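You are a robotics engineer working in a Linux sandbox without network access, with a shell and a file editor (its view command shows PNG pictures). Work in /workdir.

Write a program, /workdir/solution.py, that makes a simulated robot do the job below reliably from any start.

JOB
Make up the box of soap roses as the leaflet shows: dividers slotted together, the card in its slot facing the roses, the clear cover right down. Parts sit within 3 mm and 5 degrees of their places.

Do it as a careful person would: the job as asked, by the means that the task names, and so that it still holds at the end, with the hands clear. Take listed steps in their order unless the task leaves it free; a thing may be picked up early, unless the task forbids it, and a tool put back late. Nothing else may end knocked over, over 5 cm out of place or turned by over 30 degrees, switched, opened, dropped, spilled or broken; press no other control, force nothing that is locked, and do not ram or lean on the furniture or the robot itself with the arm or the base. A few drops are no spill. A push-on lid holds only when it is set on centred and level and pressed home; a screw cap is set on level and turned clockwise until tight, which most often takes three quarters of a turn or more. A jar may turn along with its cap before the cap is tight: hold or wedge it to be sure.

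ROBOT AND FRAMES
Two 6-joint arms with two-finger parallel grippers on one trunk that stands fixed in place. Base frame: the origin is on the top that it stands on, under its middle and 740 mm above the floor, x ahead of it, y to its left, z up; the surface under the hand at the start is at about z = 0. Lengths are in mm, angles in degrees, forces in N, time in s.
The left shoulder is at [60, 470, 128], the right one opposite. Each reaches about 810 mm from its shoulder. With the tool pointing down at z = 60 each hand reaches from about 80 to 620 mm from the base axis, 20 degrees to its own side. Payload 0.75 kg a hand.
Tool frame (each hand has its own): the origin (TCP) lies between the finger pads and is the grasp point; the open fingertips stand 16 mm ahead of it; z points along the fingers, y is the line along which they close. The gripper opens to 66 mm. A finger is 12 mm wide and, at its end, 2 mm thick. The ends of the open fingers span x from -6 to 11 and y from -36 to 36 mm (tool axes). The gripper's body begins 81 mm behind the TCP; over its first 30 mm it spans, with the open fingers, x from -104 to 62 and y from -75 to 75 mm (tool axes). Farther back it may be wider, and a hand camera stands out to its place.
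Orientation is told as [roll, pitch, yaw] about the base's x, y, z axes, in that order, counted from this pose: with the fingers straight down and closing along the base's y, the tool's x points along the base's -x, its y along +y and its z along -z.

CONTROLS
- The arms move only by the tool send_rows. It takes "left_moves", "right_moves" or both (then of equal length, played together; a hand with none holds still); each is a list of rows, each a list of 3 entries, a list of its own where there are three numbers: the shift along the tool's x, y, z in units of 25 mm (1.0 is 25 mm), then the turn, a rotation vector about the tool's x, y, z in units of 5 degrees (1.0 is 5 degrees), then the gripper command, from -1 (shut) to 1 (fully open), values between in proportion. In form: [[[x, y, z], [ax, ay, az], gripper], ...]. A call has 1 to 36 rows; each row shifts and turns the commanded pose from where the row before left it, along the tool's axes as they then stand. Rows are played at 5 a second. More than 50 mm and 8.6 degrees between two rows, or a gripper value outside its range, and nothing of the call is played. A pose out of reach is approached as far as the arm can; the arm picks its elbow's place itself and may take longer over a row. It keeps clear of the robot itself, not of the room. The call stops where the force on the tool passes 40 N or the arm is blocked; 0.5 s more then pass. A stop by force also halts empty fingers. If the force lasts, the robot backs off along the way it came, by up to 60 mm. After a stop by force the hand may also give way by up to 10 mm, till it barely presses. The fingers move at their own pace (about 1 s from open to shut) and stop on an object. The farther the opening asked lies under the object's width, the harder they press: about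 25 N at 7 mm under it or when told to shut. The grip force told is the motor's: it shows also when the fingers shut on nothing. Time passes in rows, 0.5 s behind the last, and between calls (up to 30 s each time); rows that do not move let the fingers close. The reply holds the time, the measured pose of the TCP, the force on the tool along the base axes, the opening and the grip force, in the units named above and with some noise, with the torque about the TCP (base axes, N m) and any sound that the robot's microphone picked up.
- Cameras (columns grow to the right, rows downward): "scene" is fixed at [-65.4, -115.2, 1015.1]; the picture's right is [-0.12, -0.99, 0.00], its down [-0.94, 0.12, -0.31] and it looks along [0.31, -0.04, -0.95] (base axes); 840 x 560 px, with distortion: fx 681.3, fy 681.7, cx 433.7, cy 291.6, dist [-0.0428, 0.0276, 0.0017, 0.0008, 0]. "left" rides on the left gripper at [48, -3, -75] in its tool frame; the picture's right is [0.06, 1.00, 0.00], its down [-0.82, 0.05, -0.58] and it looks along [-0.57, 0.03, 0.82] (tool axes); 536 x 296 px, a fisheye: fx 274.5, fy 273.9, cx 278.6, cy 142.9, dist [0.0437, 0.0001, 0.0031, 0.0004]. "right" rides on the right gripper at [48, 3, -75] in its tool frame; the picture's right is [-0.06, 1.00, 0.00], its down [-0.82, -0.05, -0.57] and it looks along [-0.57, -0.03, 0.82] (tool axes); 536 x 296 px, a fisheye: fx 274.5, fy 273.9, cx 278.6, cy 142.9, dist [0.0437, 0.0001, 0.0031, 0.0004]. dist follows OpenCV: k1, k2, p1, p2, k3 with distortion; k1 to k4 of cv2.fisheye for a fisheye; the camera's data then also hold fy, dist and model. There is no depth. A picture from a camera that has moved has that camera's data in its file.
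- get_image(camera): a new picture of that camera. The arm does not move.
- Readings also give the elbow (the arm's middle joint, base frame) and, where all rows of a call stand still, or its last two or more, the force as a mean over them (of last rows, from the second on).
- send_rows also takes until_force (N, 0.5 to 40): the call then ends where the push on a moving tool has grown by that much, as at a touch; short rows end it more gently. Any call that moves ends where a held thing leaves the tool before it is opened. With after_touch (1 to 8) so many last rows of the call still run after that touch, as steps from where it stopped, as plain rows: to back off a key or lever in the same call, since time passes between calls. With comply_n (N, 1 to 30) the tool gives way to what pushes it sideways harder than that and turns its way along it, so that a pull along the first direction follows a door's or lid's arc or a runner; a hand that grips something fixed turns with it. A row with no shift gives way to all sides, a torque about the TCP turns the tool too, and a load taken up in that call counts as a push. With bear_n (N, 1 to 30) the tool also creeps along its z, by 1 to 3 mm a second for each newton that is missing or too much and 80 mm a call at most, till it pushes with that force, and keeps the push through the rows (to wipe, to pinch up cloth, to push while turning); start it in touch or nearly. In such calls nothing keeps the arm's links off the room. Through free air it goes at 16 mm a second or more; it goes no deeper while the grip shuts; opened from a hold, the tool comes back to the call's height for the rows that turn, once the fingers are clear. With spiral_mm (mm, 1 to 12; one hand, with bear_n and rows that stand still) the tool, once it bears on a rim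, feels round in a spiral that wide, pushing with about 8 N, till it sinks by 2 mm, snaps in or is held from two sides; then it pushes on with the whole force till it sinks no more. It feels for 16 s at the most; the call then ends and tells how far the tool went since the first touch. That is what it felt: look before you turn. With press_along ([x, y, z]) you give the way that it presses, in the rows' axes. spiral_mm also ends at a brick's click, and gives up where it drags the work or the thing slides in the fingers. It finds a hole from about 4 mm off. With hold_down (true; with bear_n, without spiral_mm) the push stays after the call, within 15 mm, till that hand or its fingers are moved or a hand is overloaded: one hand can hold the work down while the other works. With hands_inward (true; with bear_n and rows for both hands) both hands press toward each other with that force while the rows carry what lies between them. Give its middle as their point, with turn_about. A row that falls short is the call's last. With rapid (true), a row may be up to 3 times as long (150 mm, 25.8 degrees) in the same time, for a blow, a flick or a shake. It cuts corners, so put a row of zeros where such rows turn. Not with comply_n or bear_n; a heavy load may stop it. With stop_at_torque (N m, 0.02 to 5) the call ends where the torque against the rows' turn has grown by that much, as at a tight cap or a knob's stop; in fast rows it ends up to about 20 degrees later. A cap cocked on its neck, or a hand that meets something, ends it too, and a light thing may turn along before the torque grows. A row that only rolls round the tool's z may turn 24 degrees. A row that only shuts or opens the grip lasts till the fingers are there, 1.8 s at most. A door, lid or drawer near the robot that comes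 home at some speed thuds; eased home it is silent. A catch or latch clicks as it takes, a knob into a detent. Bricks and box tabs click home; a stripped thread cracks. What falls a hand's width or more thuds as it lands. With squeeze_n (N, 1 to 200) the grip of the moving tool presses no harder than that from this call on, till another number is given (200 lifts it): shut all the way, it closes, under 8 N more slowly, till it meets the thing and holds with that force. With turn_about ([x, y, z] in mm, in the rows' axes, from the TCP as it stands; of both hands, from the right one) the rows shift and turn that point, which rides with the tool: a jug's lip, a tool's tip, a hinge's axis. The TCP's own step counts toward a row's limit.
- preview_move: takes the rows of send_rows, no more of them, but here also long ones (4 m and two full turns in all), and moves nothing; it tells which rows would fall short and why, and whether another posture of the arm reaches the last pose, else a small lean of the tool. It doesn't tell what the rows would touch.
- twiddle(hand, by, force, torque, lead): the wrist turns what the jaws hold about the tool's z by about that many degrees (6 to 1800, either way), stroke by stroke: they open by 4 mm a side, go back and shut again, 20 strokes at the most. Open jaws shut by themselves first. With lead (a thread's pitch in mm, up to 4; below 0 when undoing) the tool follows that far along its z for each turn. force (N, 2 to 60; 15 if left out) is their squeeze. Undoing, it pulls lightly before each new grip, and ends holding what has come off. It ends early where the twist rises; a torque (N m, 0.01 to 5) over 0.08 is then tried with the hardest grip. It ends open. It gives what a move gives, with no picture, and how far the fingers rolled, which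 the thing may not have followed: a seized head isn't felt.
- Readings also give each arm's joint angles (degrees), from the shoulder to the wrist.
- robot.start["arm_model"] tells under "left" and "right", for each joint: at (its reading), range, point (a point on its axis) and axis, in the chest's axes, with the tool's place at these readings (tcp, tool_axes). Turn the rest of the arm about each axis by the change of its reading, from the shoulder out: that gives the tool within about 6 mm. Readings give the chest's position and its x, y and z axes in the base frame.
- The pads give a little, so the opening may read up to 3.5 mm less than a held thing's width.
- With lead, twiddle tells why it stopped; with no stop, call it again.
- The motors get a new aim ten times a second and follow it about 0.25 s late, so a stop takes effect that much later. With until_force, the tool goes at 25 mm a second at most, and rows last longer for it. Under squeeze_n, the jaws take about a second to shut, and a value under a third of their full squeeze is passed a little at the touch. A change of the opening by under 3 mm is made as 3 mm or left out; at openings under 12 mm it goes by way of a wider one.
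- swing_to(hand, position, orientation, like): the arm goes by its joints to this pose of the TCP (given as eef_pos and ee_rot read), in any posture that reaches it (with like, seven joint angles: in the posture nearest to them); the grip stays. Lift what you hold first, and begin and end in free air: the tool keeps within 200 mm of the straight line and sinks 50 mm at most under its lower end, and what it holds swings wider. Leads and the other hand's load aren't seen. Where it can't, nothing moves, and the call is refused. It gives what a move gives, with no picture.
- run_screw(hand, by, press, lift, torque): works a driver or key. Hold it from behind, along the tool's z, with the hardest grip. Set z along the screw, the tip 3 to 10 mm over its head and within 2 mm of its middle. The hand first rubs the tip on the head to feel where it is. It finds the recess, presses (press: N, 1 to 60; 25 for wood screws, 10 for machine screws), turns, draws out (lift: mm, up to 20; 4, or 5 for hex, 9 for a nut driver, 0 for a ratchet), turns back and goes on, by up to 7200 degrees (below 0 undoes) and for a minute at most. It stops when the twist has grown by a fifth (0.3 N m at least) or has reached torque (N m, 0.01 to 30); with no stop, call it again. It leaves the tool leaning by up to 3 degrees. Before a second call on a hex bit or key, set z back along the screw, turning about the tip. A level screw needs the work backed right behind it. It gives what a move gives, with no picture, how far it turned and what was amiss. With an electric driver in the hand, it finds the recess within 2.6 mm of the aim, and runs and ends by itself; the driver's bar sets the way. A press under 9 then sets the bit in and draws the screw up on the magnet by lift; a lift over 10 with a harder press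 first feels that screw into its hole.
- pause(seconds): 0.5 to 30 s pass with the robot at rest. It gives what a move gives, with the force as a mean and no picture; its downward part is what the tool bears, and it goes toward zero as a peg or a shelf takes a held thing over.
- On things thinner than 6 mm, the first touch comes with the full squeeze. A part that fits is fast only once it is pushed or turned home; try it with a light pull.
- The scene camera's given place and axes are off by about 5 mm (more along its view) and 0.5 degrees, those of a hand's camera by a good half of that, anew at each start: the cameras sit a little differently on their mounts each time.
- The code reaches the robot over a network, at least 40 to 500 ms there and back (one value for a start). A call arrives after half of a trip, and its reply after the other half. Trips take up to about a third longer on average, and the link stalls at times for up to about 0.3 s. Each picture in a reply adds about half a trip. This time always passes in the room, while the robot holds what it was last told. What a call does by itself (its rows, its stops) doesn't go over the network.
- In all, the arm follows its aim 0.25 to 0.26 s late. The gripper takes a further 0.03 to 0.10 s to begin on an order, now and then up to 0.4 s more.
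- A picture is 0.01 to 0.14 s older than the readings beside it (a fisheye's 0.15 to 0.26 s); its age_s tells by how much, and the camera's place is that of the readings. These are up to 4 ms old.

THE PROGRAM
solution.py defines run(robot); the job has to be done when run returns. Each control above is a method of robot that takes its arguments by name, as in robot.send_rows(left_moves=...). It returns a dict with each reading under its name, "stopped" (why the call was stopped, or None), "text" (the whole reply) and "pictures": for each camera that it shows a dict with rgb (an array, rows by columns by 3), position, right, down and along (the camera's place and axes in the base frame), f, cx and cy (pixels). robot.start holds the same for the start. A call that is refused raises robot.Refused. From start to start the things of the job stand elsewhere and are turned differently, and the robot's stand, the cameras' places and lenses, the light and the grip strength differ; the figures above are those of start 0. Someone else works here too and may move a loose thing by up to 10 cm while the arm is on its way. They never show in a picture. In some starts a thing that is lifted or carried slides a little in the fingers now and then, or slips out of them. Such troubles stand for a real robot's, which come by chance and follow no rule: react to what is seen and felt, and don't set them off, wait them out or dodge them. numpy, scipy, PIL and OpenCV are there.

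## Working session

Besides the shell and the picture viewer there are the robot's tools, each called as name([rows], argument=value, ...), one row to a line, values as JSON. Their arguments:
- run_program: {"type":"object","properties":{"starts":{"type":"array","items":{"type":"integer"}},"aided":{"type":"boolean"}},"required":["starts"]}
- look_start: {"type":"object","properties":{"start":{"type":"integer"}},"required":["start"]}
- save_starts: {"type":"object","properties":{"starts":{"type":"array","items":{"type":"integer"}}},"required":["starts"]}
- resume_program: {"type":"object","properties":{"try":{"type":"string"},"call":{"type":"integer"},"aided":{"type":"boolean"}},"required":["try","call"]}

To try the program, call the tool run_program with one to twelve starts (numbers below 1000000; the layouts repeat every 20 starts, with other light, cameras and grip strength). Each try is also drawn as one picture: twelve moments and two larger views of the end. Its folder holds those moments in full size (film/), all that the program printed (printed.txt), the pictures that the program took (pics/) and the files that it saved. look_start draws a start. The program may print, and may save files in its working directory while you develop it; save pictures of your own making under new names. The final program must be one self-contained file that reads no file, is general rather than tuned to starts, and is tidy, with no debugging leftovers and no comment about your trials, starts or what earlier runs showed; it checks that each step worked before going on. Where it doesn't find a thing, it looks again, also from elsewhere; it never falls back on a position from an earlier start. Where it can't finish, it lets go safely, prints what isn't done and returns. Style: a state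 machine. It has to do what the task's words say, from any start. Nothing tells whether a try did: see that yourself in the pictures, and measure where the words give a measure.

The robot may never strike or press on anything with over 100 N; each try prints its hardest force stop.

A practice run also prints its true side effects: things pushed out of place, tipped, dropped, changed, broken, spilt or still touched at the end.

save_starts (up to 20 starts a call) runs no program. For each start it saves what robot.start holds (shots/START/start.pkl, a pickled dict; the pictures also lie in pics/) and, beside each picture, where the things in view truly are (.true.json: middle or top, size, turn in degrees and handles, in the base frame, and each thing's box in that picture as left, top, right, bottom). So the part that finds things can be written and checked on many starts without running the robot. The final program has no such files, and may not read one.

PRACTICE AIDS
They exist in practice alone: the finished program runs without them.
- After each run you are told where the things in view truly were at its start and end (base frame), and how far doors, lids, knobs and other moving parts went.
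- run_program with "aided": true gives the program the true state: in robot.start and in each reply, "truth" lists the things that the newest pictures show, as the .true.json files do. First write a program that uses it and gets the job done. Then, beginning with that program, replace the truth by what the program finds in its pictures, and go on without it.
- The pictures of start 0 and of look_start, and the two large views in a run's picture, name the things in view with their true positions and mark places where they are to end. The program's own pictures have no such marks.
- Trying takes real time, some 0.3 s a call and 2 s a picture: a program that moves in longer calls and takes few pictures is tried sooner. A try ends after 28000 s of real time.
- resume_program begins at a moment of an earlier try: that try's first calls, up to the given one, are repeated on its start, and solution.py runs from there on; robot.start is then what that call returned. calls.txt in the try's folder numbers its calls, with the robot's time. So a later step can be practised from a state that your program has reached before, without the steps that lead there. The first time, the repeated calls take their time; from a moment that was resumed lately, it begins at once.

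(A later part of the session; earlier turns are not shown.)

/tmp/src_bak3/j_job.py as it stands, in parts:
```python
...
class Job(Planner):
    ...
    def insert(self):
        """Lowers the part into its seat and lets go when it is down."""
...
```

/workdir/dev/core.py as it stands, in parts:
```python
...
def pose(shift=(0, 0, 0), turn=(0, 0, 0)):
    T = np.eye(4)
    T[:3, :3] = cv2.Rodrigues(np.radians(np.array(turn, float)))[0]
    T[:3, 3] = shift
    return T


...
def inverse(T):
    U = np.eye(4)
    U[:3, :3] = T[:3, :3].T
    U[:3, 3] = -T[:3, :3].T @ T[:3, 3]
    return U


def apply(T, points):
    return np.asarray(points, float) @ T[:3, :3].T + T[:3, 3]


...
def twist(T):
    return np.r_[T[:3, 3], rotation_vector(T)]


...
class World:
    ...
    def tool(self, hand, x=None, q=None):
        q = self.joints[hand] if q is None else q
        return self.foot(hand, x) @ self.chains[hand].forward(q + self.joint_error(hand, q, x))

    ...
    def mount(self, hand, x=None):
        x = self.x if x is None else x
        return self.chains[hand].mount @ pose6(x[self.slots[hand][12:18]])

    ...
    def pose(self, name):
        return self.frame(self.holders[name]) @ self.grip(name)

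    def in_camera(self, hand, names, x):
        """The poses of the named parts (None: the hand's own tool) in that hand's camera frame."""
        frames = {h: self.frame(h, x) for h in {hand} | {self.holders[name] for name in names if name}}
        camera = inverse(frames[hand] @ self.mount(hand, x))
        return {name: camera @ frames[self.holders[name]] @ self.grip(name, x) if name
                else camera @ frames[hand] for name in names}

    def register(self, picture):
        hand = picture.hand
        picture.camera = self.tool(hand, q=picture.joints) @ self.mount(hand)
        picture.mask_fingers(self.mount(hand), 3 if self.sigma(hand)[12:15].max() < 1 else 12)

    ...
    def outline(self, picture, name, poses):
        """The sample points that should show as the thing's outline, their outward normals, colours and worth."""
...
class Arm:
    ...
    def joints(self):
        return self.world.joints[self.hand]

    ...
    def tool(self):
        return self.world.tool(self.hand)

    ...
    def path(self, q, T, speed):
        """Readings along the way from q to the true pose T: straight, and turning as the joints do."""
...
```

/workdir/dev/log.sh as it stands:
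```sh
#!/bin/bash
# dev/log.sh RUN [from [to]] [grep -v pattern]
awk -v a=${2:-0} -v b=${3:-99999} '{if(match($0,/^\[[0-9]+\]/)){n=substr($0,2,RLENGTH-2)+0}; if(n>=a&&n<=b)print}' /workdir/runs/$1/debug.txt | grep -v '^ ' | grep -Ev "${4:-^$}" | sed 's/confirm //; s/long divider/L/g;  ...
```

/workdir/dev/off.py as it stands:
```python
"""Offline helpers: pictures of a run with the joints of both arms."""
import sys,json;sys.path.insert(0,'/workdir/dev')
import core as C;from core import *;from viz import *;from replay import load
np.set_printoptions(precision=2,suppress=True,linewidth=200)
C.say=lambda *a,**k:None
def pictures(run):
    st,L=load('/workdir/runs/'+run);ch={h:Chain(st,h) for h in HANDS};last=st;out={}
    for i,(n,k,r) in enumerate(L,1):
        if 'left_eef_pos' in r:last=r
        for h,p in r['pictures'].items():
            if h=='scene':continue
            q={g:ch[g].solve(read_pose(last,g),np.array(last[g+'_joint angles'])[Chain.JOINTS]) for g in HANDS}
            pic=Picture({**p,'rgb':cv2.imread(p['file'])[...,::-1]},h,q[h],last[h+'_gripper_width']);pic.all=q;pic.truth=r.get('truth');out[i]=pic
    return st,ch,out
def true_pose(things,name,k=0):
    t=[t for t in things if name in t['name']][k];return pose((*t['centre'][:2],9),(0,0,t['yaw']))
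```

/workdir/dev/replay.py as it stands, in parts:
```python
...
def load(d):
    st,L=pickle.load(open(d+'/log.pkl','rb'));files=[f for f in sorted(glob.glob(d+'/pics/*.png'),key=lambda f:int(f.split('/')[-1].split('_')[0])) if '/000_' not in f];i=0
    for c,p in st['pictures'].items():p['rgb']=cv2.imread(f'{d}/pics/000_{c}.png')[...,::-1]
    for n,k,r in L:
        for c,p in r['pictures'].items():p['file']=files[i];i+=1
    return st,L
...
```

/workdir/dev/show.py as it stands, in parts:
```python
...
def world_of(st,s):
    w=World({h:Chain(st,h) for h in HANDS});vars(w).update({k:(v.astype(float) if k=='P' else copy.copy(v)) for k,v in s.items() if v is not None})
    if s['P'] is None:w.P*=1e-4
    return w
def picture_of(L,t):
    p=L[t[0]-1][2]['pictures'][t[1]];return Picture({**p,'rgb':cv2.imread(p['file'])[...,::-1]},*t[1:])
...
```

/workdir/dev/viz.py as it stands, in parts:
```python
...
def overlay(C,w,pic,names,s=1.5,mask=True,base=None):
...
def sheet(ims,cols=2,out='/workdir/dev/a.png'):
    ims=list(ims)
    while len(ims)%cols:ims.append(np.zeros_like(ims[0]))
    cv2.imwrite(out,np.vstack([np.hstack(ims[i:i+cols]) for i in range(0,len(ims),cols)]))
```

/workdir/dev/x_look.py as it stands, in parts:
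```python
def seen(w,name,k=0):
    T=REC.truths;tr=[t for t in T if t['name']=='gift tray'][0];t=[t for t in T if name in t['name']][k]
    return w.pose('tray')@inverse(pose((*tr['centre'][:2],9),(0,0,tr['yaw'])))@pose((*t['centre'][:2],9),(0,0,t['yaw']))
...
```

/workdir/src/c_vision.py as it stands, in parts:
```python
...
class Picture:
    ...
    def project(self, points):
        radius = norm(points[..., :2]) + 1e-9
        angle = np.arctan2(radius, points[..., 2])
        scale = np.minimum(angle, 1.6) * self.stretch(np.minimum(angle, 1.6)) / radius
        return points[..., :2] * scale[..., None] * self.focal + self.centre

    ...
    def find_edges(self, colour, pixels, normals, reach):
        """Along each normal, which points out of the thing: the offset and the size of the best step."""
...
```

```bash
cd /workdir; bash dev/log.sh 021_start75 425 530 | cut -c1-150; python dev/show.py 021_start75 s1.15 c3 450 470 490 511
```

```text
[426] tray True 146/158 30/36 116/123
[426] V1 True 60/60 31/31 29/29
[426] sight V1 [-0. 29.5 31. ] 0.0 r-0.0 p0.0 true [1.1 30. 30. ] -54 t0
[426] misfit V1 0.48
[426] == review
[431] tray True 676/826 92/161 584/666
[431] P1 True 116/120 56/60 60/60
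[431] review P1 [-0.9 -34.7 31. ] 0.0 r-0.0 p-0.0 true [-1. -33.6 31. ] 60 t0
[431] misfit P1 0.98
[431] P2 True 98/102 52/55 46/47
[431] review P2 [-63.6 28.7 31. ] 0.0 r-0.0 p-0.0 true [-62.8 29.8 31. ] 46 t0
[431] misfit P2 0.67
[431] P3 True 118/120 57/59 61/61
[431] review P3 [62.5 29.8 31. ] 0.0 r-0.0 p0.0 true [63. 29. 31.] 65 t0
[431] misfit P3 0.93
[431] V1 True 120/120 60/60 60/60
[431] review V1 [0.2 29.7 31. ] 0.0 r0.0 p0.0 true [1.1 30. 30. ] -54 t0
[431] misfit V1 0.69
[431] V2 True 120/120 59/59 61/61
[431] review V2 [-64.4 -34.7 31. ] 0.0 r0.0 p0.0 true [-63.9 -34.3 30. ] -74 t0
[431] misfit V2 1.43
[431] V3 True 101/101 47/47 54/54
[431] review V3 [61.3 -35.4 31. ] 0.0 r-0.0 p0.0 true [61.8 -35.1 30. ] -60 t0
[431] misfit V3 1.71
[431] == choose
[431] plan 0.0 cover [0. 0.] right [0. 0. 71.8 0. 0. 0. ] True
[431] == pick
[434] cover True 93/111 13/24 79/87
[436] cover True 46/51 6/8 40/44
[436] before grip cover [62.7 208.7 43.2] -31.2 r-0.7 p0.1 true [61.8 210.2 43. ] -31 t0
[438] down 9 [-0.3 0.2 0.3]
[439] down 0 [-0.4 1.1 0.7]
[439] at grip [-0.44 1.12 0.7 0.17 0.06 -0.16]
[440] shut 13.5 [-0.08 0.49 -0.21 0.08 -0.14 -0.06]
[442] cover True 44/45 5/5 39/40
[442] lifted cover [64. 208.6 66.9] -31.0 r-0.8 p0.2 true [62.6 209.7 67. ] -31 t0
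[442] == carry
[446] tray True 172/227 88/100 84/127
[446] cover True 143/176 28/53 115/122
[446] sight cover [0. 0.4 131.7] 0.1 r-0.5 p0.1 true [0.5 0.8 131. ] 0 t0
[446] == line_up
[450] tray True 158/208 68/86 91/122
[450] cover None 128/165 7/37 121/129
[450] cover None 125/165 7/38 118/128 x4
[450] !! the cover is not where it should be
[450] == recover
[451] == search
[451] == carry
[456] tray True 126/173 66/79 60/94
[456] cover True 139/166 27/48 112/118
[456] sight cover [0.4 1. 134.5] 0.1 r-0.0 p0.1 true [1.9 1.2 133. ] 0 t0
[456] == line_up
[462] tray True 128/169 55/72 73/97
[462] cover True 128/155 7/26 121/128
[462] sight cover [1.9 -0.2 87.2] 0.1 r-0.2 p0.2 true [2.8 0.6 87. ] 0 t0
[463] down 29 [1.4 0.8 1.4]
[466] == slide_in
[467] down 24.0 [-0.7 0.7 1.1]
[468] down 19.0 [0.3 -0.1 0.8]
[469] down 14.0 [-0.1 -0. 0.8]
[470] tray True 80/110 45/54 35/56
[470] cover None 104/120 1/15 103/105
[470] cover None 104/119 1/15 103/105 x4
[470] !! the cover is not where it should be
[470] == recover
[471] == search
[471] == carry
[476] tray True 169/222 83/98 87/124
[476] cover True 135/166 23/48 112/118
[476] sight cover [-0.7 0.7 134.8] -0.2 r0.0 p-0.2 true [0.5 0.8 134. ] 0 t1
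[476] == line_up
[480] tray True 163/207 72/85 91/122
[480] cover True 131/158 14/34 117/124
[480] sight cover [-0.4 0.1 87.6] 0.1 r0.1 p-0.1 true [0.5 0.8 88. ] 0 t0
[481] down 29 [-0.4 0.4 0.9]
[481] == slide_in
[482] down 24.0 [0. -0.1 -0.6]
[483] down 19.0 [0.4 0.5 -0.5]
[484] down 14.0 [0.3 0.6 -0.7]
[485] tray True 118/148 66/75 52/73
[485] cover None 103/120 2/18 101/102
[485] cover True 104/119 3/17 101/102 x4
[485] sight cover [-0.5 -0.6 67.1] 0.2 r0.1 p-0.1 true [1.4 0.3 67. ] 0 t0
[486] down 9.0 [0.1 0.1 -0.2]
[487] down 4.0 [0.1 -0.2 0.6]
[488] down -1 [0.2 -0.6 1.2]
[490] tray True 95/143 49/61 46/82
[490] cover None 135/156 4/22 130/133
[490] cover None 131/152 4/22 127/130 x4
[490] !! the cover is not where it should be
[490] == recover
[491] == search
[491] == carry
[496] tray True 123/170 51/67 72/103
[496] cover True 136/153 22/31 113/121
[496] sight cover [-0.7 -1. 135.6] -0.2 r-0.2 p0.4 true [-0.5 -0.8 135. ] -1 t0
[496] == line_up
[500] tray True 120/171 34/60 86/112
[500] cover True 143/159 22/29 121/130
[500] sight cover [-0.9 -0.7 87.8] -0.1 r0.1 p0.0 true [0. 0. 88.] -1 t1
[501] down 29 [-0.1 -1. -0.7]
[504] == slide_in
[505] down 24.0 [0.4 0.6 2.2]
[506] down 19.0 [-0.1 -0.7 0.5]
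[507] down 14.0 [-0.4 -0.7 1.6]
[508] tray True 67/100 28/37 39/63
[508] cover True 117/121 17/19 100/101
[508] sight cover [0.3 0.1 69.2] -0.1 r-0.1 p-0.2 true [0.5 0.8 69. ] -1 t1
[509] down 9.0 [-0.2 0.3 1.2]
[510] down 4.0 [-0.1 0.3 0.8]
[511] down -1 [0. 0.3 1.7]
[513] tray True 74/117 29/43 45/74
[513] cover True 142/145 18/20 124/125
[513] sight cover [0.1 0.1 53.9] -0.1 r-0.2 p-0.0 true [0.5 0.8 54. ] 0 t0
[516] == check
[519] tray True 75/130 26/49 49/81
[519] cover True 107/109 14/15 93/94
[519] sight cover [0.1 0.3 53.3] -0.2 r-0.5 p0.5 true [0.5 0.8 53. ] -1 t0
[519] misfit cover 1.19
[519] == choose
[519] == finish
[521] real 1386.64 cpu 89.93
```

View /workdir/dev/a.png

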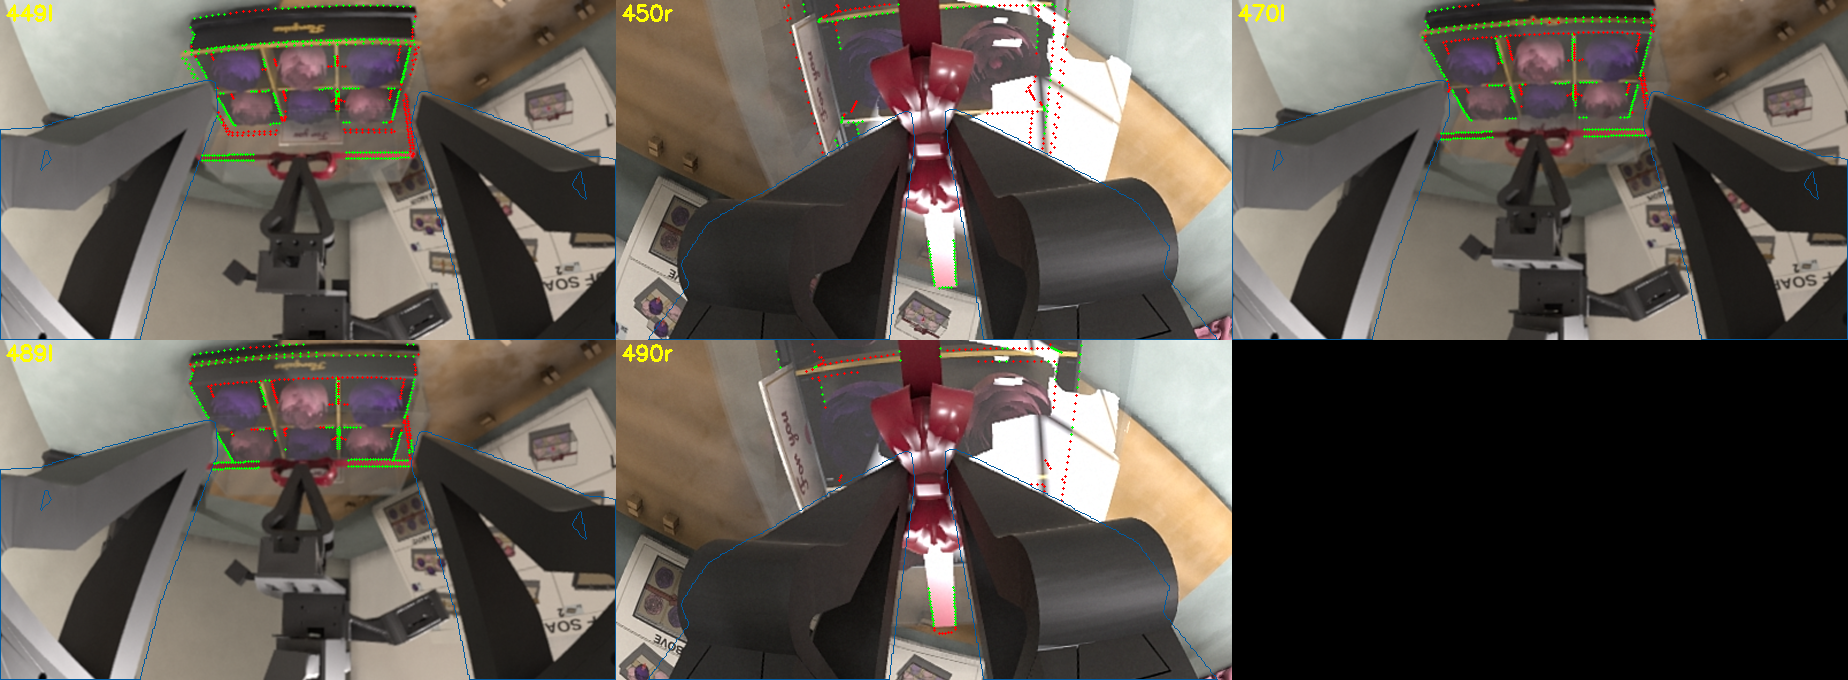

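```bash
cd /workdir; cat > /tmp/z.py <<'E'
import sys;sys.path.insert(0,'/workdir/dev')
from show import *
import pickle
d='/workdir/runs/021_start75';st,L=load(d);ims=[]
for kind,call,s,tags,name,_ in pickle.load(open(d+'/snaps.pkl','rb')):
    if kind=='post' and call in(450,462) and name=='cover' and tags[0][1]=='left' and (not ims or last!=call):
        last=call;w=world_of(st,s);p=picture_of(L,tags[0]);w.register(p);print(apply(inverse(w.pose('cover')),p.camera[:3,3]))
        raw=cv2.resize(p.rgb[...,::-1].astype('u1'),None,fx=3.6,fy=3.6,interpolation=cv2.INTER_CUBIC)
        ims+=[raw[:560,500:1400],overlay(C,w,p,['cover'],3.6,mask=False)[:560,500:1400]]
sheet(ims,2)
E
python /tmp/z.py
```

```text
[ 32.82 253.29 188.94]
[ 33.48 248.69 185.82]
```

View /workdir/dev/a.png

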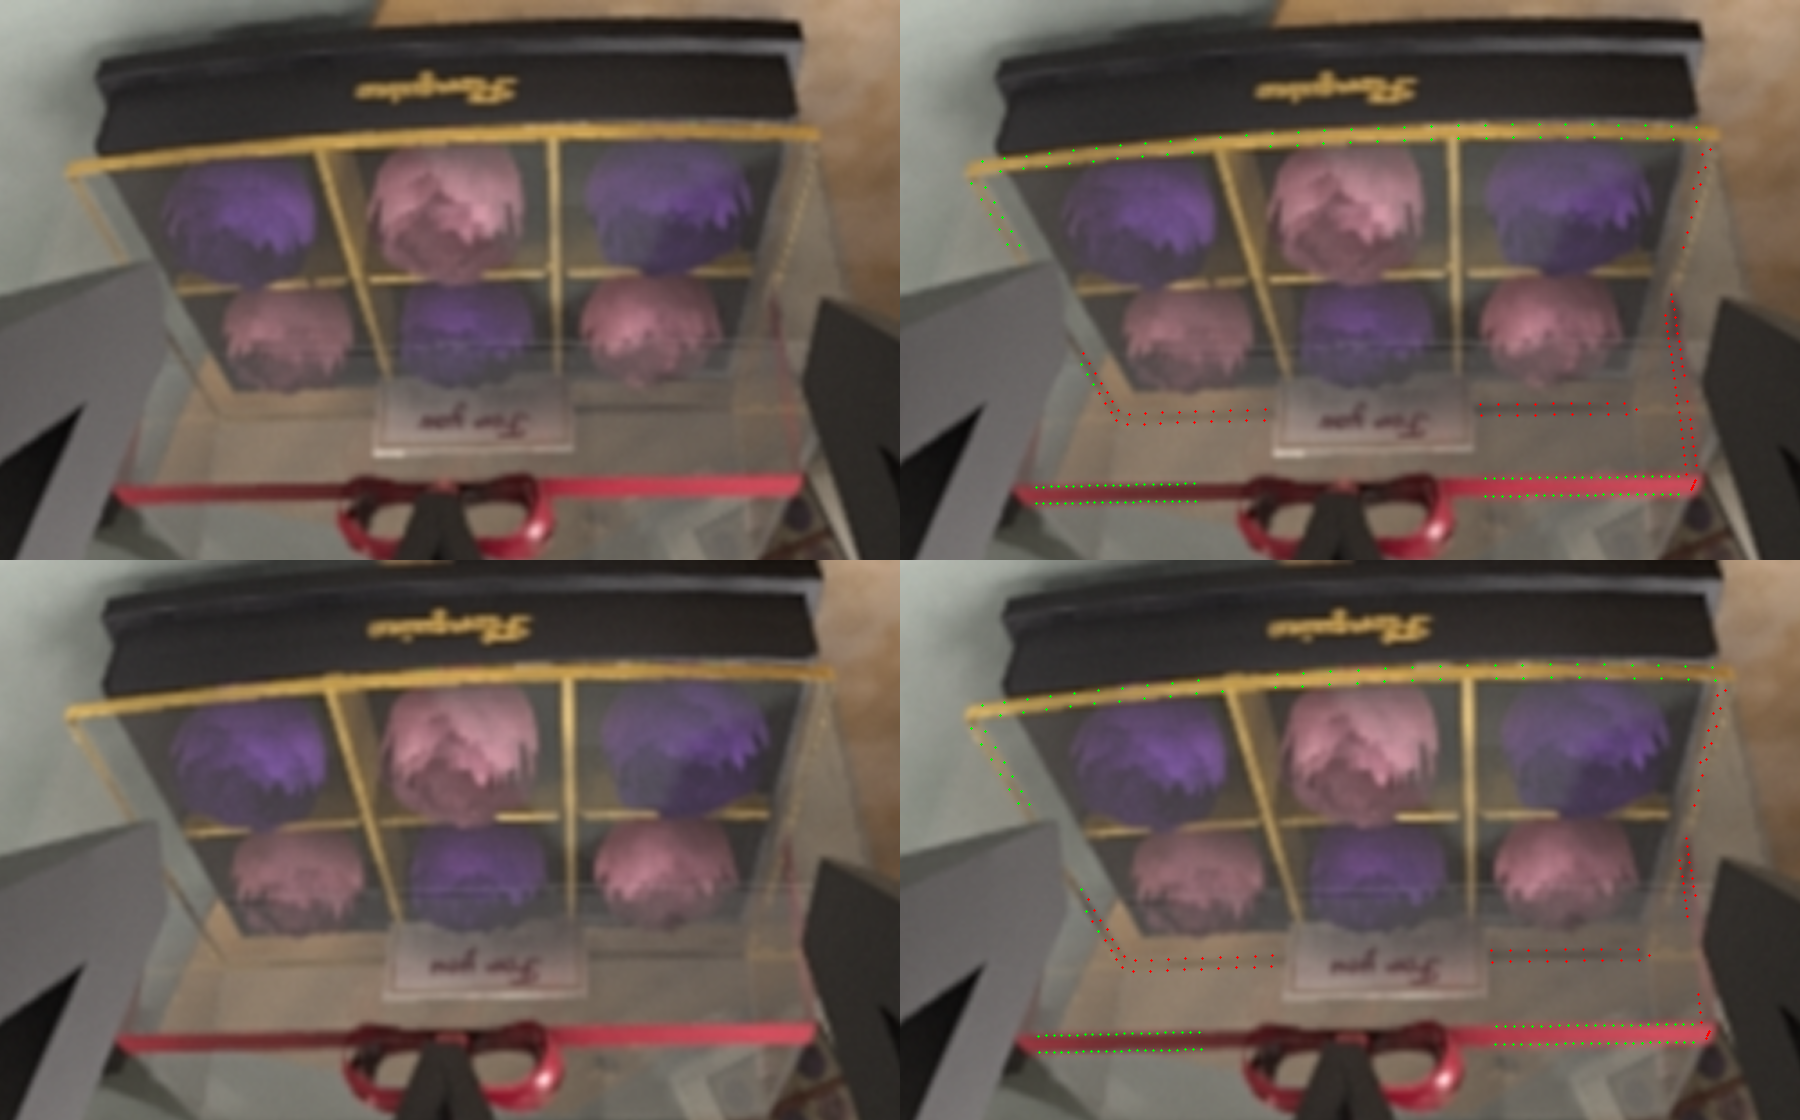

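```bash
cd /workdir; bash dev/log.sh 021_start76 436 462 | cut -c1-150; bash dev/log.sh 021_start54 535 590 | cut -c1-200;  python dev/show.py 021_start76 s1.7 c2 444
```

```text
[438] == check
[440] tray True 87/95 15/15 72/80
[440] V2 True 40/40 21/21 19/19
[440] sight V2 [0.1 28.7 31. ] 0.0 r-0.0 p0.0 true [-0. 28. 30.] 51 t0
[440] misfit V2 0.32
[440] == review
[444] tray None 403/594 41/130 363/464
[444] tray None 405/595 42/130 364/466 x4
[444] !! the tray is not where it should be
[444] == recover
[444] == search
[446] tray search 0.97 [286.04 -77.89 6. ]
[448] tray 398/651 68/217 330/434 | [] [283.79 -81.23 -177.44]
[451] tray search 1.11 [286.04 -77.89 0. ]
[453] tray 376/453 102/129 274/324 | [] [283.69 -82.96 -177.67]
[453] == choose
[453] plan 0.0 cover [0. 0.] right [0. 0. 71.8 0. 0. 0. ] True
[453] == pick
[456] cover True 139/149 46/48 93/102
[458] cover None 8/8 3/4 4/5
[458] cover None 7/8 3/4 4/5 x4
[458] before grip cover [-12.5 343.5 43.5] -39.3 r-2.7 p-2.4 true [-16.1 341.8 42. ] -39 t4
[462] down 9 [-1. -0.2 -0.7]
[536] tray True 416/610 65/141 351/469
[536] P1 True 87/87 44/44 43/43
[536] review P1 [-63.1 28.1 31. ] 0.0 r0.0 p0.0 true [-62.9 26.6 30. ] -31 t0
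[536] misfit P1 0.88
[536] P2 True 97/103 51/54 46/49
[536] review P2 [64. 29.3 31. ] 0.0 r-0.0 p-0.0 true [63.8 28.4 31. ] -30 t0
[536] misfit P2 1.02
[536] P3 True 120/120 60/60 60/60
[536] review P3 [0.6 -34. 31. ] 0.0 r-0.0 p-0.0 true [0.9 -34.5 31. ] 52 t0
[536] misfit P3 1.19
[536] V1 True 116/120 59/60 57/60
[536] review V1 [0.6 29. 31. ] 0.0 r-0.0 p-0.0 true [0.3 28.2 30. ] 16 t0
[536] misfit V1 0.61
[536] V2 True 89/91 43/44 46/47
[536] review V2 [-63.3 -36.4 31. ] 0.0 r0.0 p0.0 true [-64. -37.3 30. ] 5 t0
[536] misfit V2 1.46
[536] V3 True 94/94 47/47 47/47
[536] review V3 [62.2 -35.2 31. ] 0.0 r0.0 p0.0 true [62.6 -35.6 30. ] -63 t0
[536] misfit V3 0.81
[536] == choose
[536] plan 0.0 cover [0. 0.] right [0. 0. 71.8 0. 0. 0. ] True
[536] == pick
[538] cover None 89/118 4/19 85/98
[538] cover None 90/118 2/21 88/97 x4
[540] cover True 75/114 14/36 61/78
[543] cover True 46/55 5/9 41/46
[543] before grip cover [-59.3 -196.2 43.6] -27.5 r-0.0 p1.8 true [-58.2 -196.7 43. ] -27 t0
[545] down 9 [0.5 0. 0.2]
[546] down 0 [0.5 1.3 0.1]
[546] at grip [0.53 1.3 0.13 0.28 0.09 0.39]
[547] shut 13.5 [0.83 1.2 -0.06 0.28 0.09 0.49]
[549] cover True 42/45 5/5 37/40
[549] lifted cover [-59.3 -194.5 67.8] -27.4 r0.2 p1.8 true [-58.6 -195.4 68. ] -27 t0
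[549] == carry
[550] STOP stopped in row 6 (right hand): the held thing left the tool; the commanded pose is now the measured one
[550] !! the right arm stopped on its way: stopped in row 6 (right hand): the held thing left the tool; the commanded pose is now the measured one
[550] == recover
[550] == search
[552] tray True 104/129 17/25 86/103
[554] tray True 58/87 9/20 49/67
[554] search cover 0.61 [329.46 -400.39 -0.54] [-2. 4.]
[554] == choose
[554] plan 0.69 cover [0. 0.] right [0. 0. 71.8 0. -12. 0. ] True
[554] == pick
[556] cover True 121/134 26/33 96/101
[559] cover True 43/49 5/6 38/43
[559] before grip cover [-56.2 -192.1 42.9] -27.5 r-0.3 p0.3 true [-56.2 -191. 43. ] -28 t0
[562] down 9 [0.1 -0.3 0.9]
[563] down 0 [0.2 -0.1 -0.7]
[563] at grip [0.25 -0.15 -0.72 -0.14 0.02 0.24]
[564] shut 13.5 [0.24 -0.14 -1.11 -0.14 0.02 0.25]
[566] cover True 37/40 5/5 32/35
[566] lifted cover [-57.3 -191.4 66.6] -27.5 r-0.1 p0.5 true [-57.1 -190.5 67. ] -27 t0
[566] == carry
[570] tray True 187/232 79/98 109/134
[570] cover True 149/164 17/20 131/144
[570] sight cover [-1.4 -2.1 133.6] -0.5 r-0.6 p-0.2 true [-3.2 -1.7 133. ] 0 t0
[570] == line_up
[573] tray True 145/193 55/78 90/115
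[573] cover True 133/151 6/11 127/141
[573] sight cover [-1.4 -0.7 88.4] -0.1 r-0.2 p0.1 true [-2.7 -0.8 88. ] 0 t0
[574] down 29 [0.4 0. 0.4]
[574] == slide_in
[575] down 24.0 [0.2 -0.1 0.6]
[576] down 19.0 [0.5 -0.7 0.8]
[577] down 14.0 [0.1 -0.1 1. ]
[578] tray True 121/147 56/72 65/74
[578] cover True 94/99 1/5 93/94
[578] sight cover [0.9 0.5 68.4] -0.2 r0.2 p-0.0 true [-0.9 0.5 68. ] 0 t0
[579] down 9.0 [0. 0.1 1.4]
[580] down 4.0 [0. 0.3 1. ]
[581] down -1 [0.4 0.6 1.5]
[583] tray True 119/145 58/68 62/77
[583] cover True 119/132 6/12 114/120
[583] sight cover [1.8 -0.4 53.7] -0.2 r-0.1 p-0.0 true [-0.5 -0.9 54. ] 1 t0
[586] == check
[589] tray True 137/174 68/84 69/91
[589] cover True 119/131 3/12 116/119
[589] sight cover [2.3 -1.3 52.9] -0.3 r-0.6 p0.3 true [-0.5 -0.9 53. ] 1 t0
[589] misfit cover 1.64
[589] == choose
[589] == finish
```

View /workdir/dev/a.png

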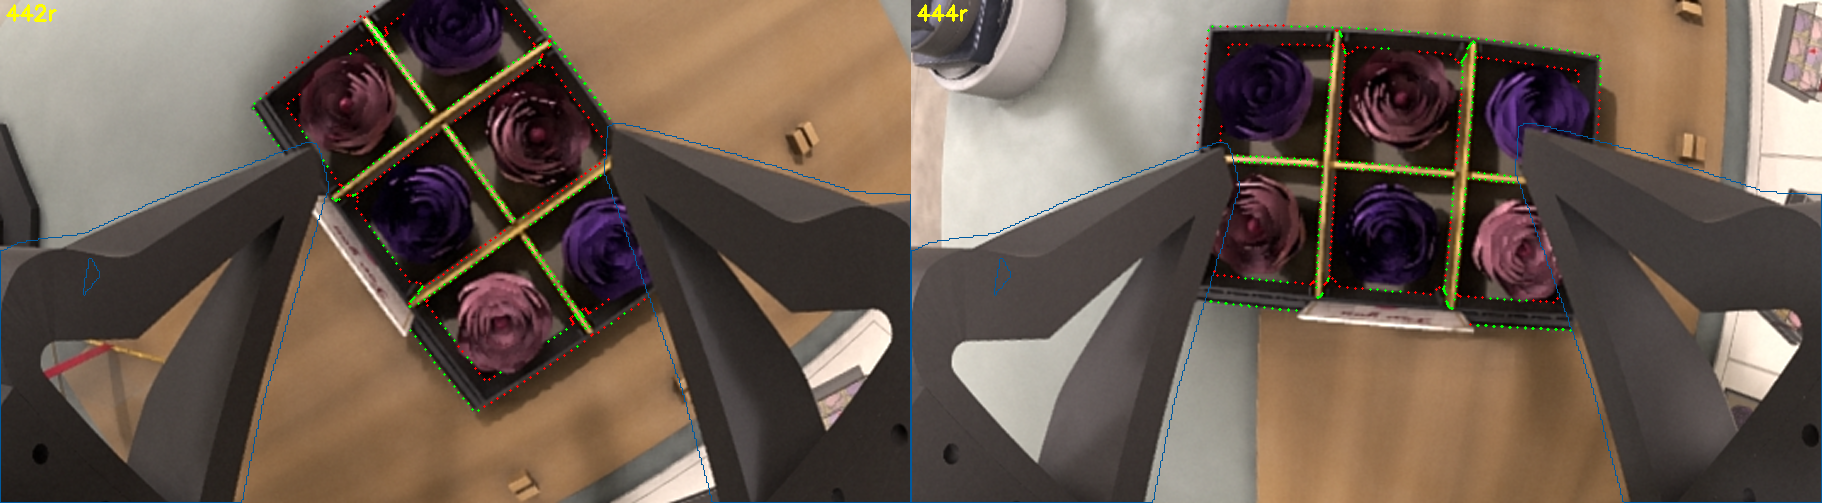

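```bash
cd /workdir; cat > /tmp/z.py <<'E'
import sys;sys.path.insert(0,'/workdir/dev')
from show import *
import pickle
d='/workdir/runs/021_start76';st,L=load(d);ims=[];last=None
for kind,call,s,tags,name,_ in pickle.load(open(d+'/snaps.pkl','rb')):
    if kind=='post' and call in(444,) and name=='tray' and tags[0][0]!=last and len(ims)<2:
        last=tags[0][0];w=world_of(st,s);p=picture_of(L,tags[0]);w.joints[p.hand]=p.joints;w.register(p);print(apply(inverse(w.pose('tray')),p.camera[:3,3]),twist(w.pose('tray')))
        p.rgb=255*(p.rgb/255)**.6
        ims+=[overlay(C,w,p,['tray'],3.4,mask=False)[:850,480:1420]]
        poses=w.in_camera(p.hand,[None]+list(w.anchors),w.x);P,N,K,W=w.outline(p,'tray',poses);uv=p.project(apply(poses['tray'],P));o,g=p.find_edges('black',uv,N,np.full(len(P),4.))
        for key in sorted({(round(x,1),round(z,1)) for x,y,z in P if abs(x)>93 and abs(y)<58}):
            k=(np.abs(P[:,0]-key[0])<.06)&(np.abs(P[:,2]-key[1])<.06);print(key,k.sum(),W[k].mean().round(2),np.median(o[k]).round(2),np.median(g[k]).round(2))
sheet(ims,2)
E
python /tmp/z.py
```

```text
[ -6.62  -3.4  250.87] [ 282.85  -81.51    9.01   -0.01    0.1  -177.79]
(np.float64(-95.7), np.float64(36.0)) 25 1.0 -2.42 0.09
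(np.float64(-94.0), np.float64(10.5)) 12 0.25 0.67 0.04
(np.float64(94.0), np.float64(10.5)) 11 0.25 0.15 0.01
(np.float64(95.7), np.float64(36.0)) 20 1.0 -1.92 0.14
[ -0.76   4.88 249.72] [ 282.92  -81.56    9.01   -0.01    0.1  -177.71]
(np.float64(-95.7), np.float64(36.0)) 10 1.0 -1.71 0.12
(np.float64(94.0), np.float64(10.5)) 6 0.25 -0.2 0.02
(np.float64(95.7), np.float64(36.0)) 15 1.0 -1.89 0.22
```

View /workdir/dev/a.png

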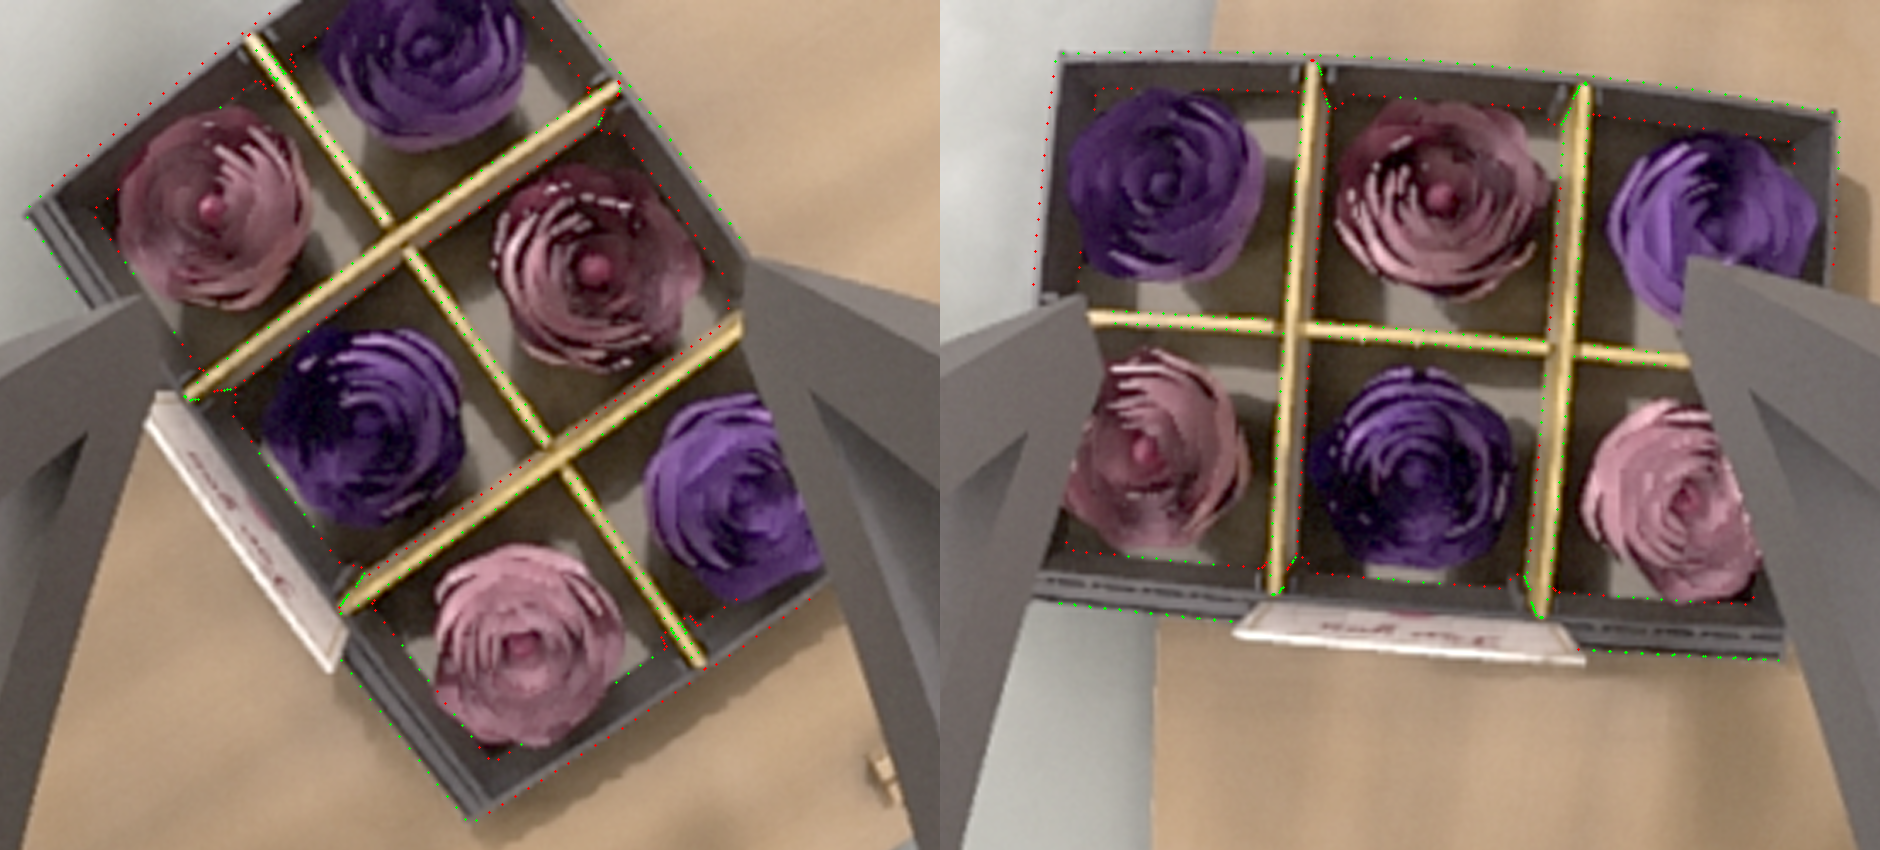

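```bash
cd /workdir; cat dev/t37.py
```

```text
import sys;sys.path.insert(0,'/workdir/dev')
from show import *
import pickle,glob,os
def one(d):
    st,L=load(d);R=[];seen=set()
    for kind,c,s,tags,name,sl in pickle.load(open(d+'/snaps.pkl','rb'))[::-1]:
        t=tags[0]
        if kind!='post' or name!='tray' or t[0]<30:continue
        key=(t[1],tuple(np.round(t[2]/3)),)
        if key in seen:continue
        seen.add(key)
        w=world_of(st,s);w.joints[t[1]]=t[2];cam=inverse(w.pose('tray'))@w.tool(t[1])@w.mount(t[1]);e=cam[:3,3]
        slant=np.degrees(np.arctan2(norm(e[:2]),e[2]))
        p=picture_of(L,t);w.register(p);poses=w.in_camera(p.hand,[None]+list(w.anchors),w.x);P,N,K,W=w.outline(p,'tray',poses)
        if len(P)<10:continue
        o,g=p.find_edges('black',p.project(apply(poses['tray'],P)),N,np.full(len(P),3.5));J=edge_slopes(p,poses['tray'],P,N)
        R.extend(np.c_[P,W,o,g,J[:,:3],np.full(len(P),slant)])
    return np.array(R)
from multiprocessing import Pool
R=np.vstack(Pool(2).map(one,sorted(glob.glob('/workdir/runs/020_*')),1));np.save('/tmp/tray.npy',R)
for lo,hi in ((0,25),(25,45),(45,90)):
  for nm,x,y,z in (('foot',102,74,0),('ledge',102,74,10),('shoulder',97,69.1,32),('rim',95.7,67.8,36),('inrim',94,None,36),('floor',94,None,10.5)):
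    s=''
    for side in 'xy':
      for veil in (0,1):
        on=np.isclose(abs(R[:,0]),x) if side=='x' else (np.isclose(abs(R[:,1]),y) if y else np.isclose(R[:,1],60)|np.isclose(R[:,1],-66))
        m=on&np.isclose(R[:,2],z)&(R[:,9]>lo)&(R[:,9]<=hi)&(np.isin(R[:,3].round(2),(.4,.1))==veil);f=m&(R[:,5]>.04)
        s+=f' | {side}{"v" if veil else " "} {m.sum():5d} {f.sum()/max(1,m.sum()):.2f} '+(''.join(f'{v:5.1f}' for v in np.percentile(R[f,4],[16,50,84])) if f.sum()>30 else ' '*15)
    print(lo,f'{nm:9}',s)
```

```bash
cd /workdir; export OMP_NUM_THREADS=1 OPENBLAS_NUM_THREADS=1; sed -i 's/020_\*/021_*/; s/(.4,.1))/(.6,.15))/; s/((0,25),(25,45),(45,90))/((0,12),(12,25),(25,45),(45,90))/' dev/t37.py; python dev/t37.py | cut -c1-150
```

```text
0 foot       | x      0 0.00                 | xv     0 0.00                 | y      0 0.00                 | yv     0 0.00                
0 ledge      | x      0 0.00                 | xv     0 0.00                 | y     30 1.00                 | yv     0 0.00                
0 shoulder   | x     23 1.00                 | xv     0 0.00                 | y   1491 1.00  -0.4 -0.1  0.3 | yv   217 0.87  -0.3  0.0  0.2
0 rim        | x   2514 0.99  -1.4 -0.4  0.1 | xv   148 0.88  -1.0 -0.4 -0.0 | y   2738 1.00  -0.6 -0.0  0.3 | yv   528 0.91  -0.1  0.1  0.4
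0 inrim      | x      0 0.00                 | xv     0 0.00                 | y     34 1.00  -0.3  0.1  0.4 | yv     8 0.88                
0 floor      | x   1431 0.67  -0.3 -0.0  0.4 | xv     4 0.00                 | y   2677 0.59  -0.4 -0.0  0.4 | yv   505 0.30  -0.3  0.1  0.5
12 foot       | x      0 0.00                 | xv     0 0.00                 | y     50 1.00  -0.8  0.1  2.5 | yv     0 0.00                
12 ledge      | x    222 1.00  -0.3  0.1  0.4 | xv     0 0.00                 | y   1086 0.99  -0.3  0.0  0.4 | yv     0 0.00                
12 shoulder   | x     87 1.00  -1.1  0.3  0.7 | xv     0 0.00                 | y    230 0.98  -0.3  0.0  0.4 | yv    42 0.88  -0.2 -0.0  0.1
12 rim        | x   2690 0.98  -1.0 -0.3  0.0 | xv   162 0.73  -0.7 -0.2  0.0 | y   4544 0.95  -0.4 -0.1  0.2 | yv   691 0.93  -0.3  0.0  0.3
12 inrim      | x     68 0.53  -2.4 -0.6  0.5 | xv     3 0.00                 | y    711 0.82  -2.6 -0.6  0.1 | yv     5 1.00                
12 floor      | x   1899 0.82  -0.5 -0.2  0.1 | xv     2 0.00                 | y   4111 0.91  -0.4 -0.1  0.1 | yv   529 0.27  -0.6 -0.0  1.3
25 foot       | x    703 0.99  -0.4 -0.1  0.1 | xv     0 0.00                 | y   1052 0.98  -0.3 -0.1  0.1 | yv     0 0.00                
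25 ledge      | x    526 0.97  -0.1  0.1  0.4 | xv     0 0.00                 | y    822 0.94  -0.2  0.1  0.4 | yv     0 0.00                
25 shoulder   | x     79 0.96  -0.4  0.0  1.1 | xv     0 0.00                 | y     68 0.91  -0.6 -0.0  0.3 | yv     0 0.00                
25 rim        | x   4322 0.95  -0.6 -0.2  0.1 | xv     0 0.00                 | y   3342 0.94  -0.3 -0.0  0.2 | yv     0 0.00                
25 inrim      | x    776 0.68  -3.1 -1.5  0.9 | xv     0 0.00                 | y   1839 0.80  -3.2 -0.3  0.3 | yv     0 0.00                
25 floor      | x   3172 0.92  -0.6 -0.2  0.1 | xv     0 0.00                 | y   2579 0.93  -0.4 -0.1  0.2 | yv     0 0.00                
45 foot       | x   1045 0.95  -0.4 -0.1  0.1 | xv     0 0.00                 | y   2131 0.96  -0.5 -0.2  0.0 | yv     0 0.00                
45 ledge      | x    372 0.97  -0.3  0.1  0.5 | xv    22 0.91                 | y    474 1.00  -0.3  0.0  0.3 | yv     1 1.00                
45 shoulder   | x     90 0.90  -0.4  0.2  1.3 | xv    64 0.98  -0.6  0.1  1.3 | y    149 1.00  -0.6 -0.1  0.5 | yv     0 0.00                
45 rim        | x   2108 0.94  -0.4 -0.2  0.1 | xv   496 0.97  -0.3 -0.1  0.1 | y   2649 0.97  -0.4 -0.1  0.1 | yv   147 0.99  -0.4 -0.2  0.0
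45 inrim      | x   1182 0.96  -0.5 -0.1  0.3 | xv   148 0.20                 | y   2266 0.95  -0.4 -0.1  0.2 | yv   473 0.35  -1.5  0.1  2.4
45 floor      | x   1316 0.93  -0.4 -0.1  0.2 | xv   170 0.28  -0.2  1.3  2.6 | y   1913 0.97  -0.2  0.0  0.5 | yv    49 0.43                
```

```bash
cd /workdir; cat > /tmp/z.py <<'E'
import sys;sys.path.insert(0,'/workdir/dev')
from show import *
import pickle,glob,re
def one(d):
    st,L=load(d);out=[];seen=set()
    for kind,c,s,tags,name,sl in pickle.load(open(d+'/snaps.pkl','rb'))[::-1]:
        t=tags[0]
        if kind!='post' or name!='tray' or t[0] in seen:continue
        seen.add(t[0]);w=world_of(st,s);w.joints[t[1]]=t[2];e=(inverse(w.pose('tray'))@w.tool(t[1])@w.mount(t[1]))[:3,3]
        if abs(e[0])>25 or abs(e[1])>40 or e[2]<200 or w.holders.get('cover') is not None:continue
        p=picture_of(L,t);w.register(p);poses=w.in_camera(p.hand,[None]+list(w.anchors),w.x);P,N,K,W=w.outline(p,'tray',poses)
        o,g=p.find_edges('black',p.project(apply(poses['tray'],P)),N,np.full(len(P),3.5))
        m=[np.median(o[k]) if (k:=np.isclose(P[:,a],v)&np.isclose(P[:,2],z)&(g>.04)).sum()>4 else np.nan for a,v,z in((0,-95.7,36),(0,95.7,36),(1,-67.8,36),(1,67.8,36),(1,-69.1,32),(1,69.1,32))]
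        out.append(f'{t[0]}{t[1][0]} z{e[2]:.0f} '+''.join(f'{v:5.1f}' for v in m).replace('nan','  .'))
    return d[5:]+' '+' | '.join(out[:2]+out[-1:])
from multiprocessing import Pool
print('\n'.join(Pool(2).map(one,sorted(glob.glob('runs/02[01]_*')),1)))
E
export OMP_NUM_THREADS=1; python /tmp/z.py
```

```text
020_start20 478r z251  -0.2 -1.0 -0.3  0.0    . -0.1 | 476r z252  -0.4 -0.2 -0.3  0.0    . -0.1 | 15r z298  -0.1    .  0.1  0.0 -0.1 -0.2
020_start23 426r z246  -1.3 -0.4 -0.1  0.0    .  0.0 | 424r z248  -0.5 -0.5  0.0  0.1 -0.1    . | 424r z248  -0.5 -0.5  0.0  0.1 -0.1    .
020_start25 395r z252  -0.7 -0.6  0.3 -0.0  0.3 -0.1 | 393r z255  -0.6 -0.6  0.4  0.0  0.3 -0.0 | 15r z294  -0.6    .    .  0.1    .    .
020_start27 562r z250  -0.4 -0.0 -0.1 -0.0    .  0.0 | 560r z252  -0.2 -0.3 -0.2  0.1 -0.2  0.0 | 15r z297  -0.1    .    .  0.0    .    .
020_start28 408r z243  -1.6 -2.3  0.3 -0.4  0.2    . | 406r z240  -1.4 -0.6  0.2 -0.1  0.1    . | 406r z240  -1.4 -0.6  0.2 -0.1  0.1    .
020_start30 451r z249     . -1.7 -0.0 -0.0 -0.0 -0.0 | 449r z250  -2.0 -1.6 -0.1  0.0    . -0.1 | 449r z250  -2.0 -1.6 -0.1  0.0    . -0.1
020_start32 460r z253  -0.5 -2.1 -0.0 -0.1 -0.0 -0.2 | 458r z254  -1.4 -1.0 -0.0 -0.1 -0.1 -0.1 | 458r z254  -1.4 -1.0 -0.0 -0.1 -0.1 -0.1
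020_start33 507r z249     . -0.5 -0.1 -0.0 -0.1 -0.1 | 505r z248  -0.8 -0.6 -0.1 -0.1 -0.1 -0.1 | 15r z291   0.0    .    .  0.1  0.1  0.1
020_start36 400r z258  -1.6 -2.0  0.4 -0.3  0.3 -0.4 | 400r z258  -1.6 -2.0  0.4 -0.3  0.3 -0.4
020_start37 469r z251  -0.7 -0.3  0.1 -0.2 -0.0 -0.2 | 467r z250  -0.8 -0.7 -0.1  0.0 -0.2    . | 467r z250  -0.8 -0.7 -0.1  0.0 -0.2    .
020_start41 454r z248  -0.8 -1.5 -0.1 -0.3 -0.1    . | 452r z246  -1.6 -1.3  0.1 -0.2  0.0    . | 452r z246  -1.6 -1.3  0.1 -0.2  0.0    .
020_start54 425r z253  -0.6 -0.8 -1.0 -0.2    . -0.3 | 423r z255  -0.8 -2.1 -0.5 -0.2    . -0.3 | 15r z300     . -0.6    .    .    .    .
021_start54 536r z253  -0.9 -1.4 -2.2 -0.0    . -0.2 | 534r z252  -1.0 -2.2 -1.0 -0.0    . -0.2 | 15r z301     . -0.3    .    .    .    .
021_start61 528r z250  -1.0 -0.4 -1.4 -0.0 -1.5 -0.1 | 526r z249  -0.6 -0.5 -0.9 -0.2 -1.0 -0.2 | 497r z250  -1.3 -0.3 -0.6 -0.1 -0.8 -0.2
021_start62 415r z254  -1.1 -0.5  0.1 -0.2 -0.0 -0.2 | 413r z258  -0.9 -0.6 -0.2  0.1 -0.2 -0.0 | 413r z258  -0.9 -0.6 -0.2  0.1 -0.2 -0.0
021_start64 500r z258  -0.9    . -0.1 -0.0 -0.3 -0.0 | 498r z258  -1.0 -0.3 -0.1  0.1 -0.2  0.0 | 429r z256  -0.5 -0.5 -0.3  0.2    .  0.0
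021_start66 15r z282  -0.1    .    .  0.1    .    . | 15r z282  -0.1    .    .  0.1    .    .
021_start69 505r z255  -0.3 -0.5  0.2 -0.1  0.2 -0.2 | 503r z253  -0.4 -0.3  0.0  0.1  0.1  0.0 | 15r z297  -0.4    .    . -0.0    .    .
021_start71 509r z250  -1.2 -1.1 -0.0  0.1 -0.1  0.0 | 507r z251  -1.0 -1.2  0.3 -0.1  0.2 -0.1 | 13r z338  -0.1 -0.5    .    .    .    .
021_start74 465r z247  -2.0 -1.0 -0.9 -0.0 -0.9    . | 463r z249  -1.6 -1.3 -0.3 -0.9 -0.3    . | 15r z297     . -0.1    .    .    .    .
021_start75 431r z255  -1.8 -0.7 -0.0  0.2 -0.0  0.1 | 428r z258  -1.6 -0.8  0.2 -0.0  0.1 -0.1 | 428r z258  -1.6 -0.8  0.2 -0.0  0.1 -0.1
021_start76 444r z250  -1.8 -1.9 -0.2  0.1    . -0.0 | 442r z251  -2.5 -1.9  0.1 -0.4 -0.0    . | 442r z251  -2.5 -1.9  0.1 -0.4 -0.0    .
021_start78 517r z253  -1.7 -0.6  0.3  0.1  0.1  0.1 | 515r z253  -0.6 -0.9  0.2  0.3  0.2  0.2 | 15r z298  -0.5    .    .  0.1    .    .
021_start79 440r z252  -2.0 -1.1 -1.0  0.2    . -0.0 | 438r z254     . -0.9 -0.8  0.1    . -0.1 | 15r z298  -1.0    .    . -0.4    .    .
```

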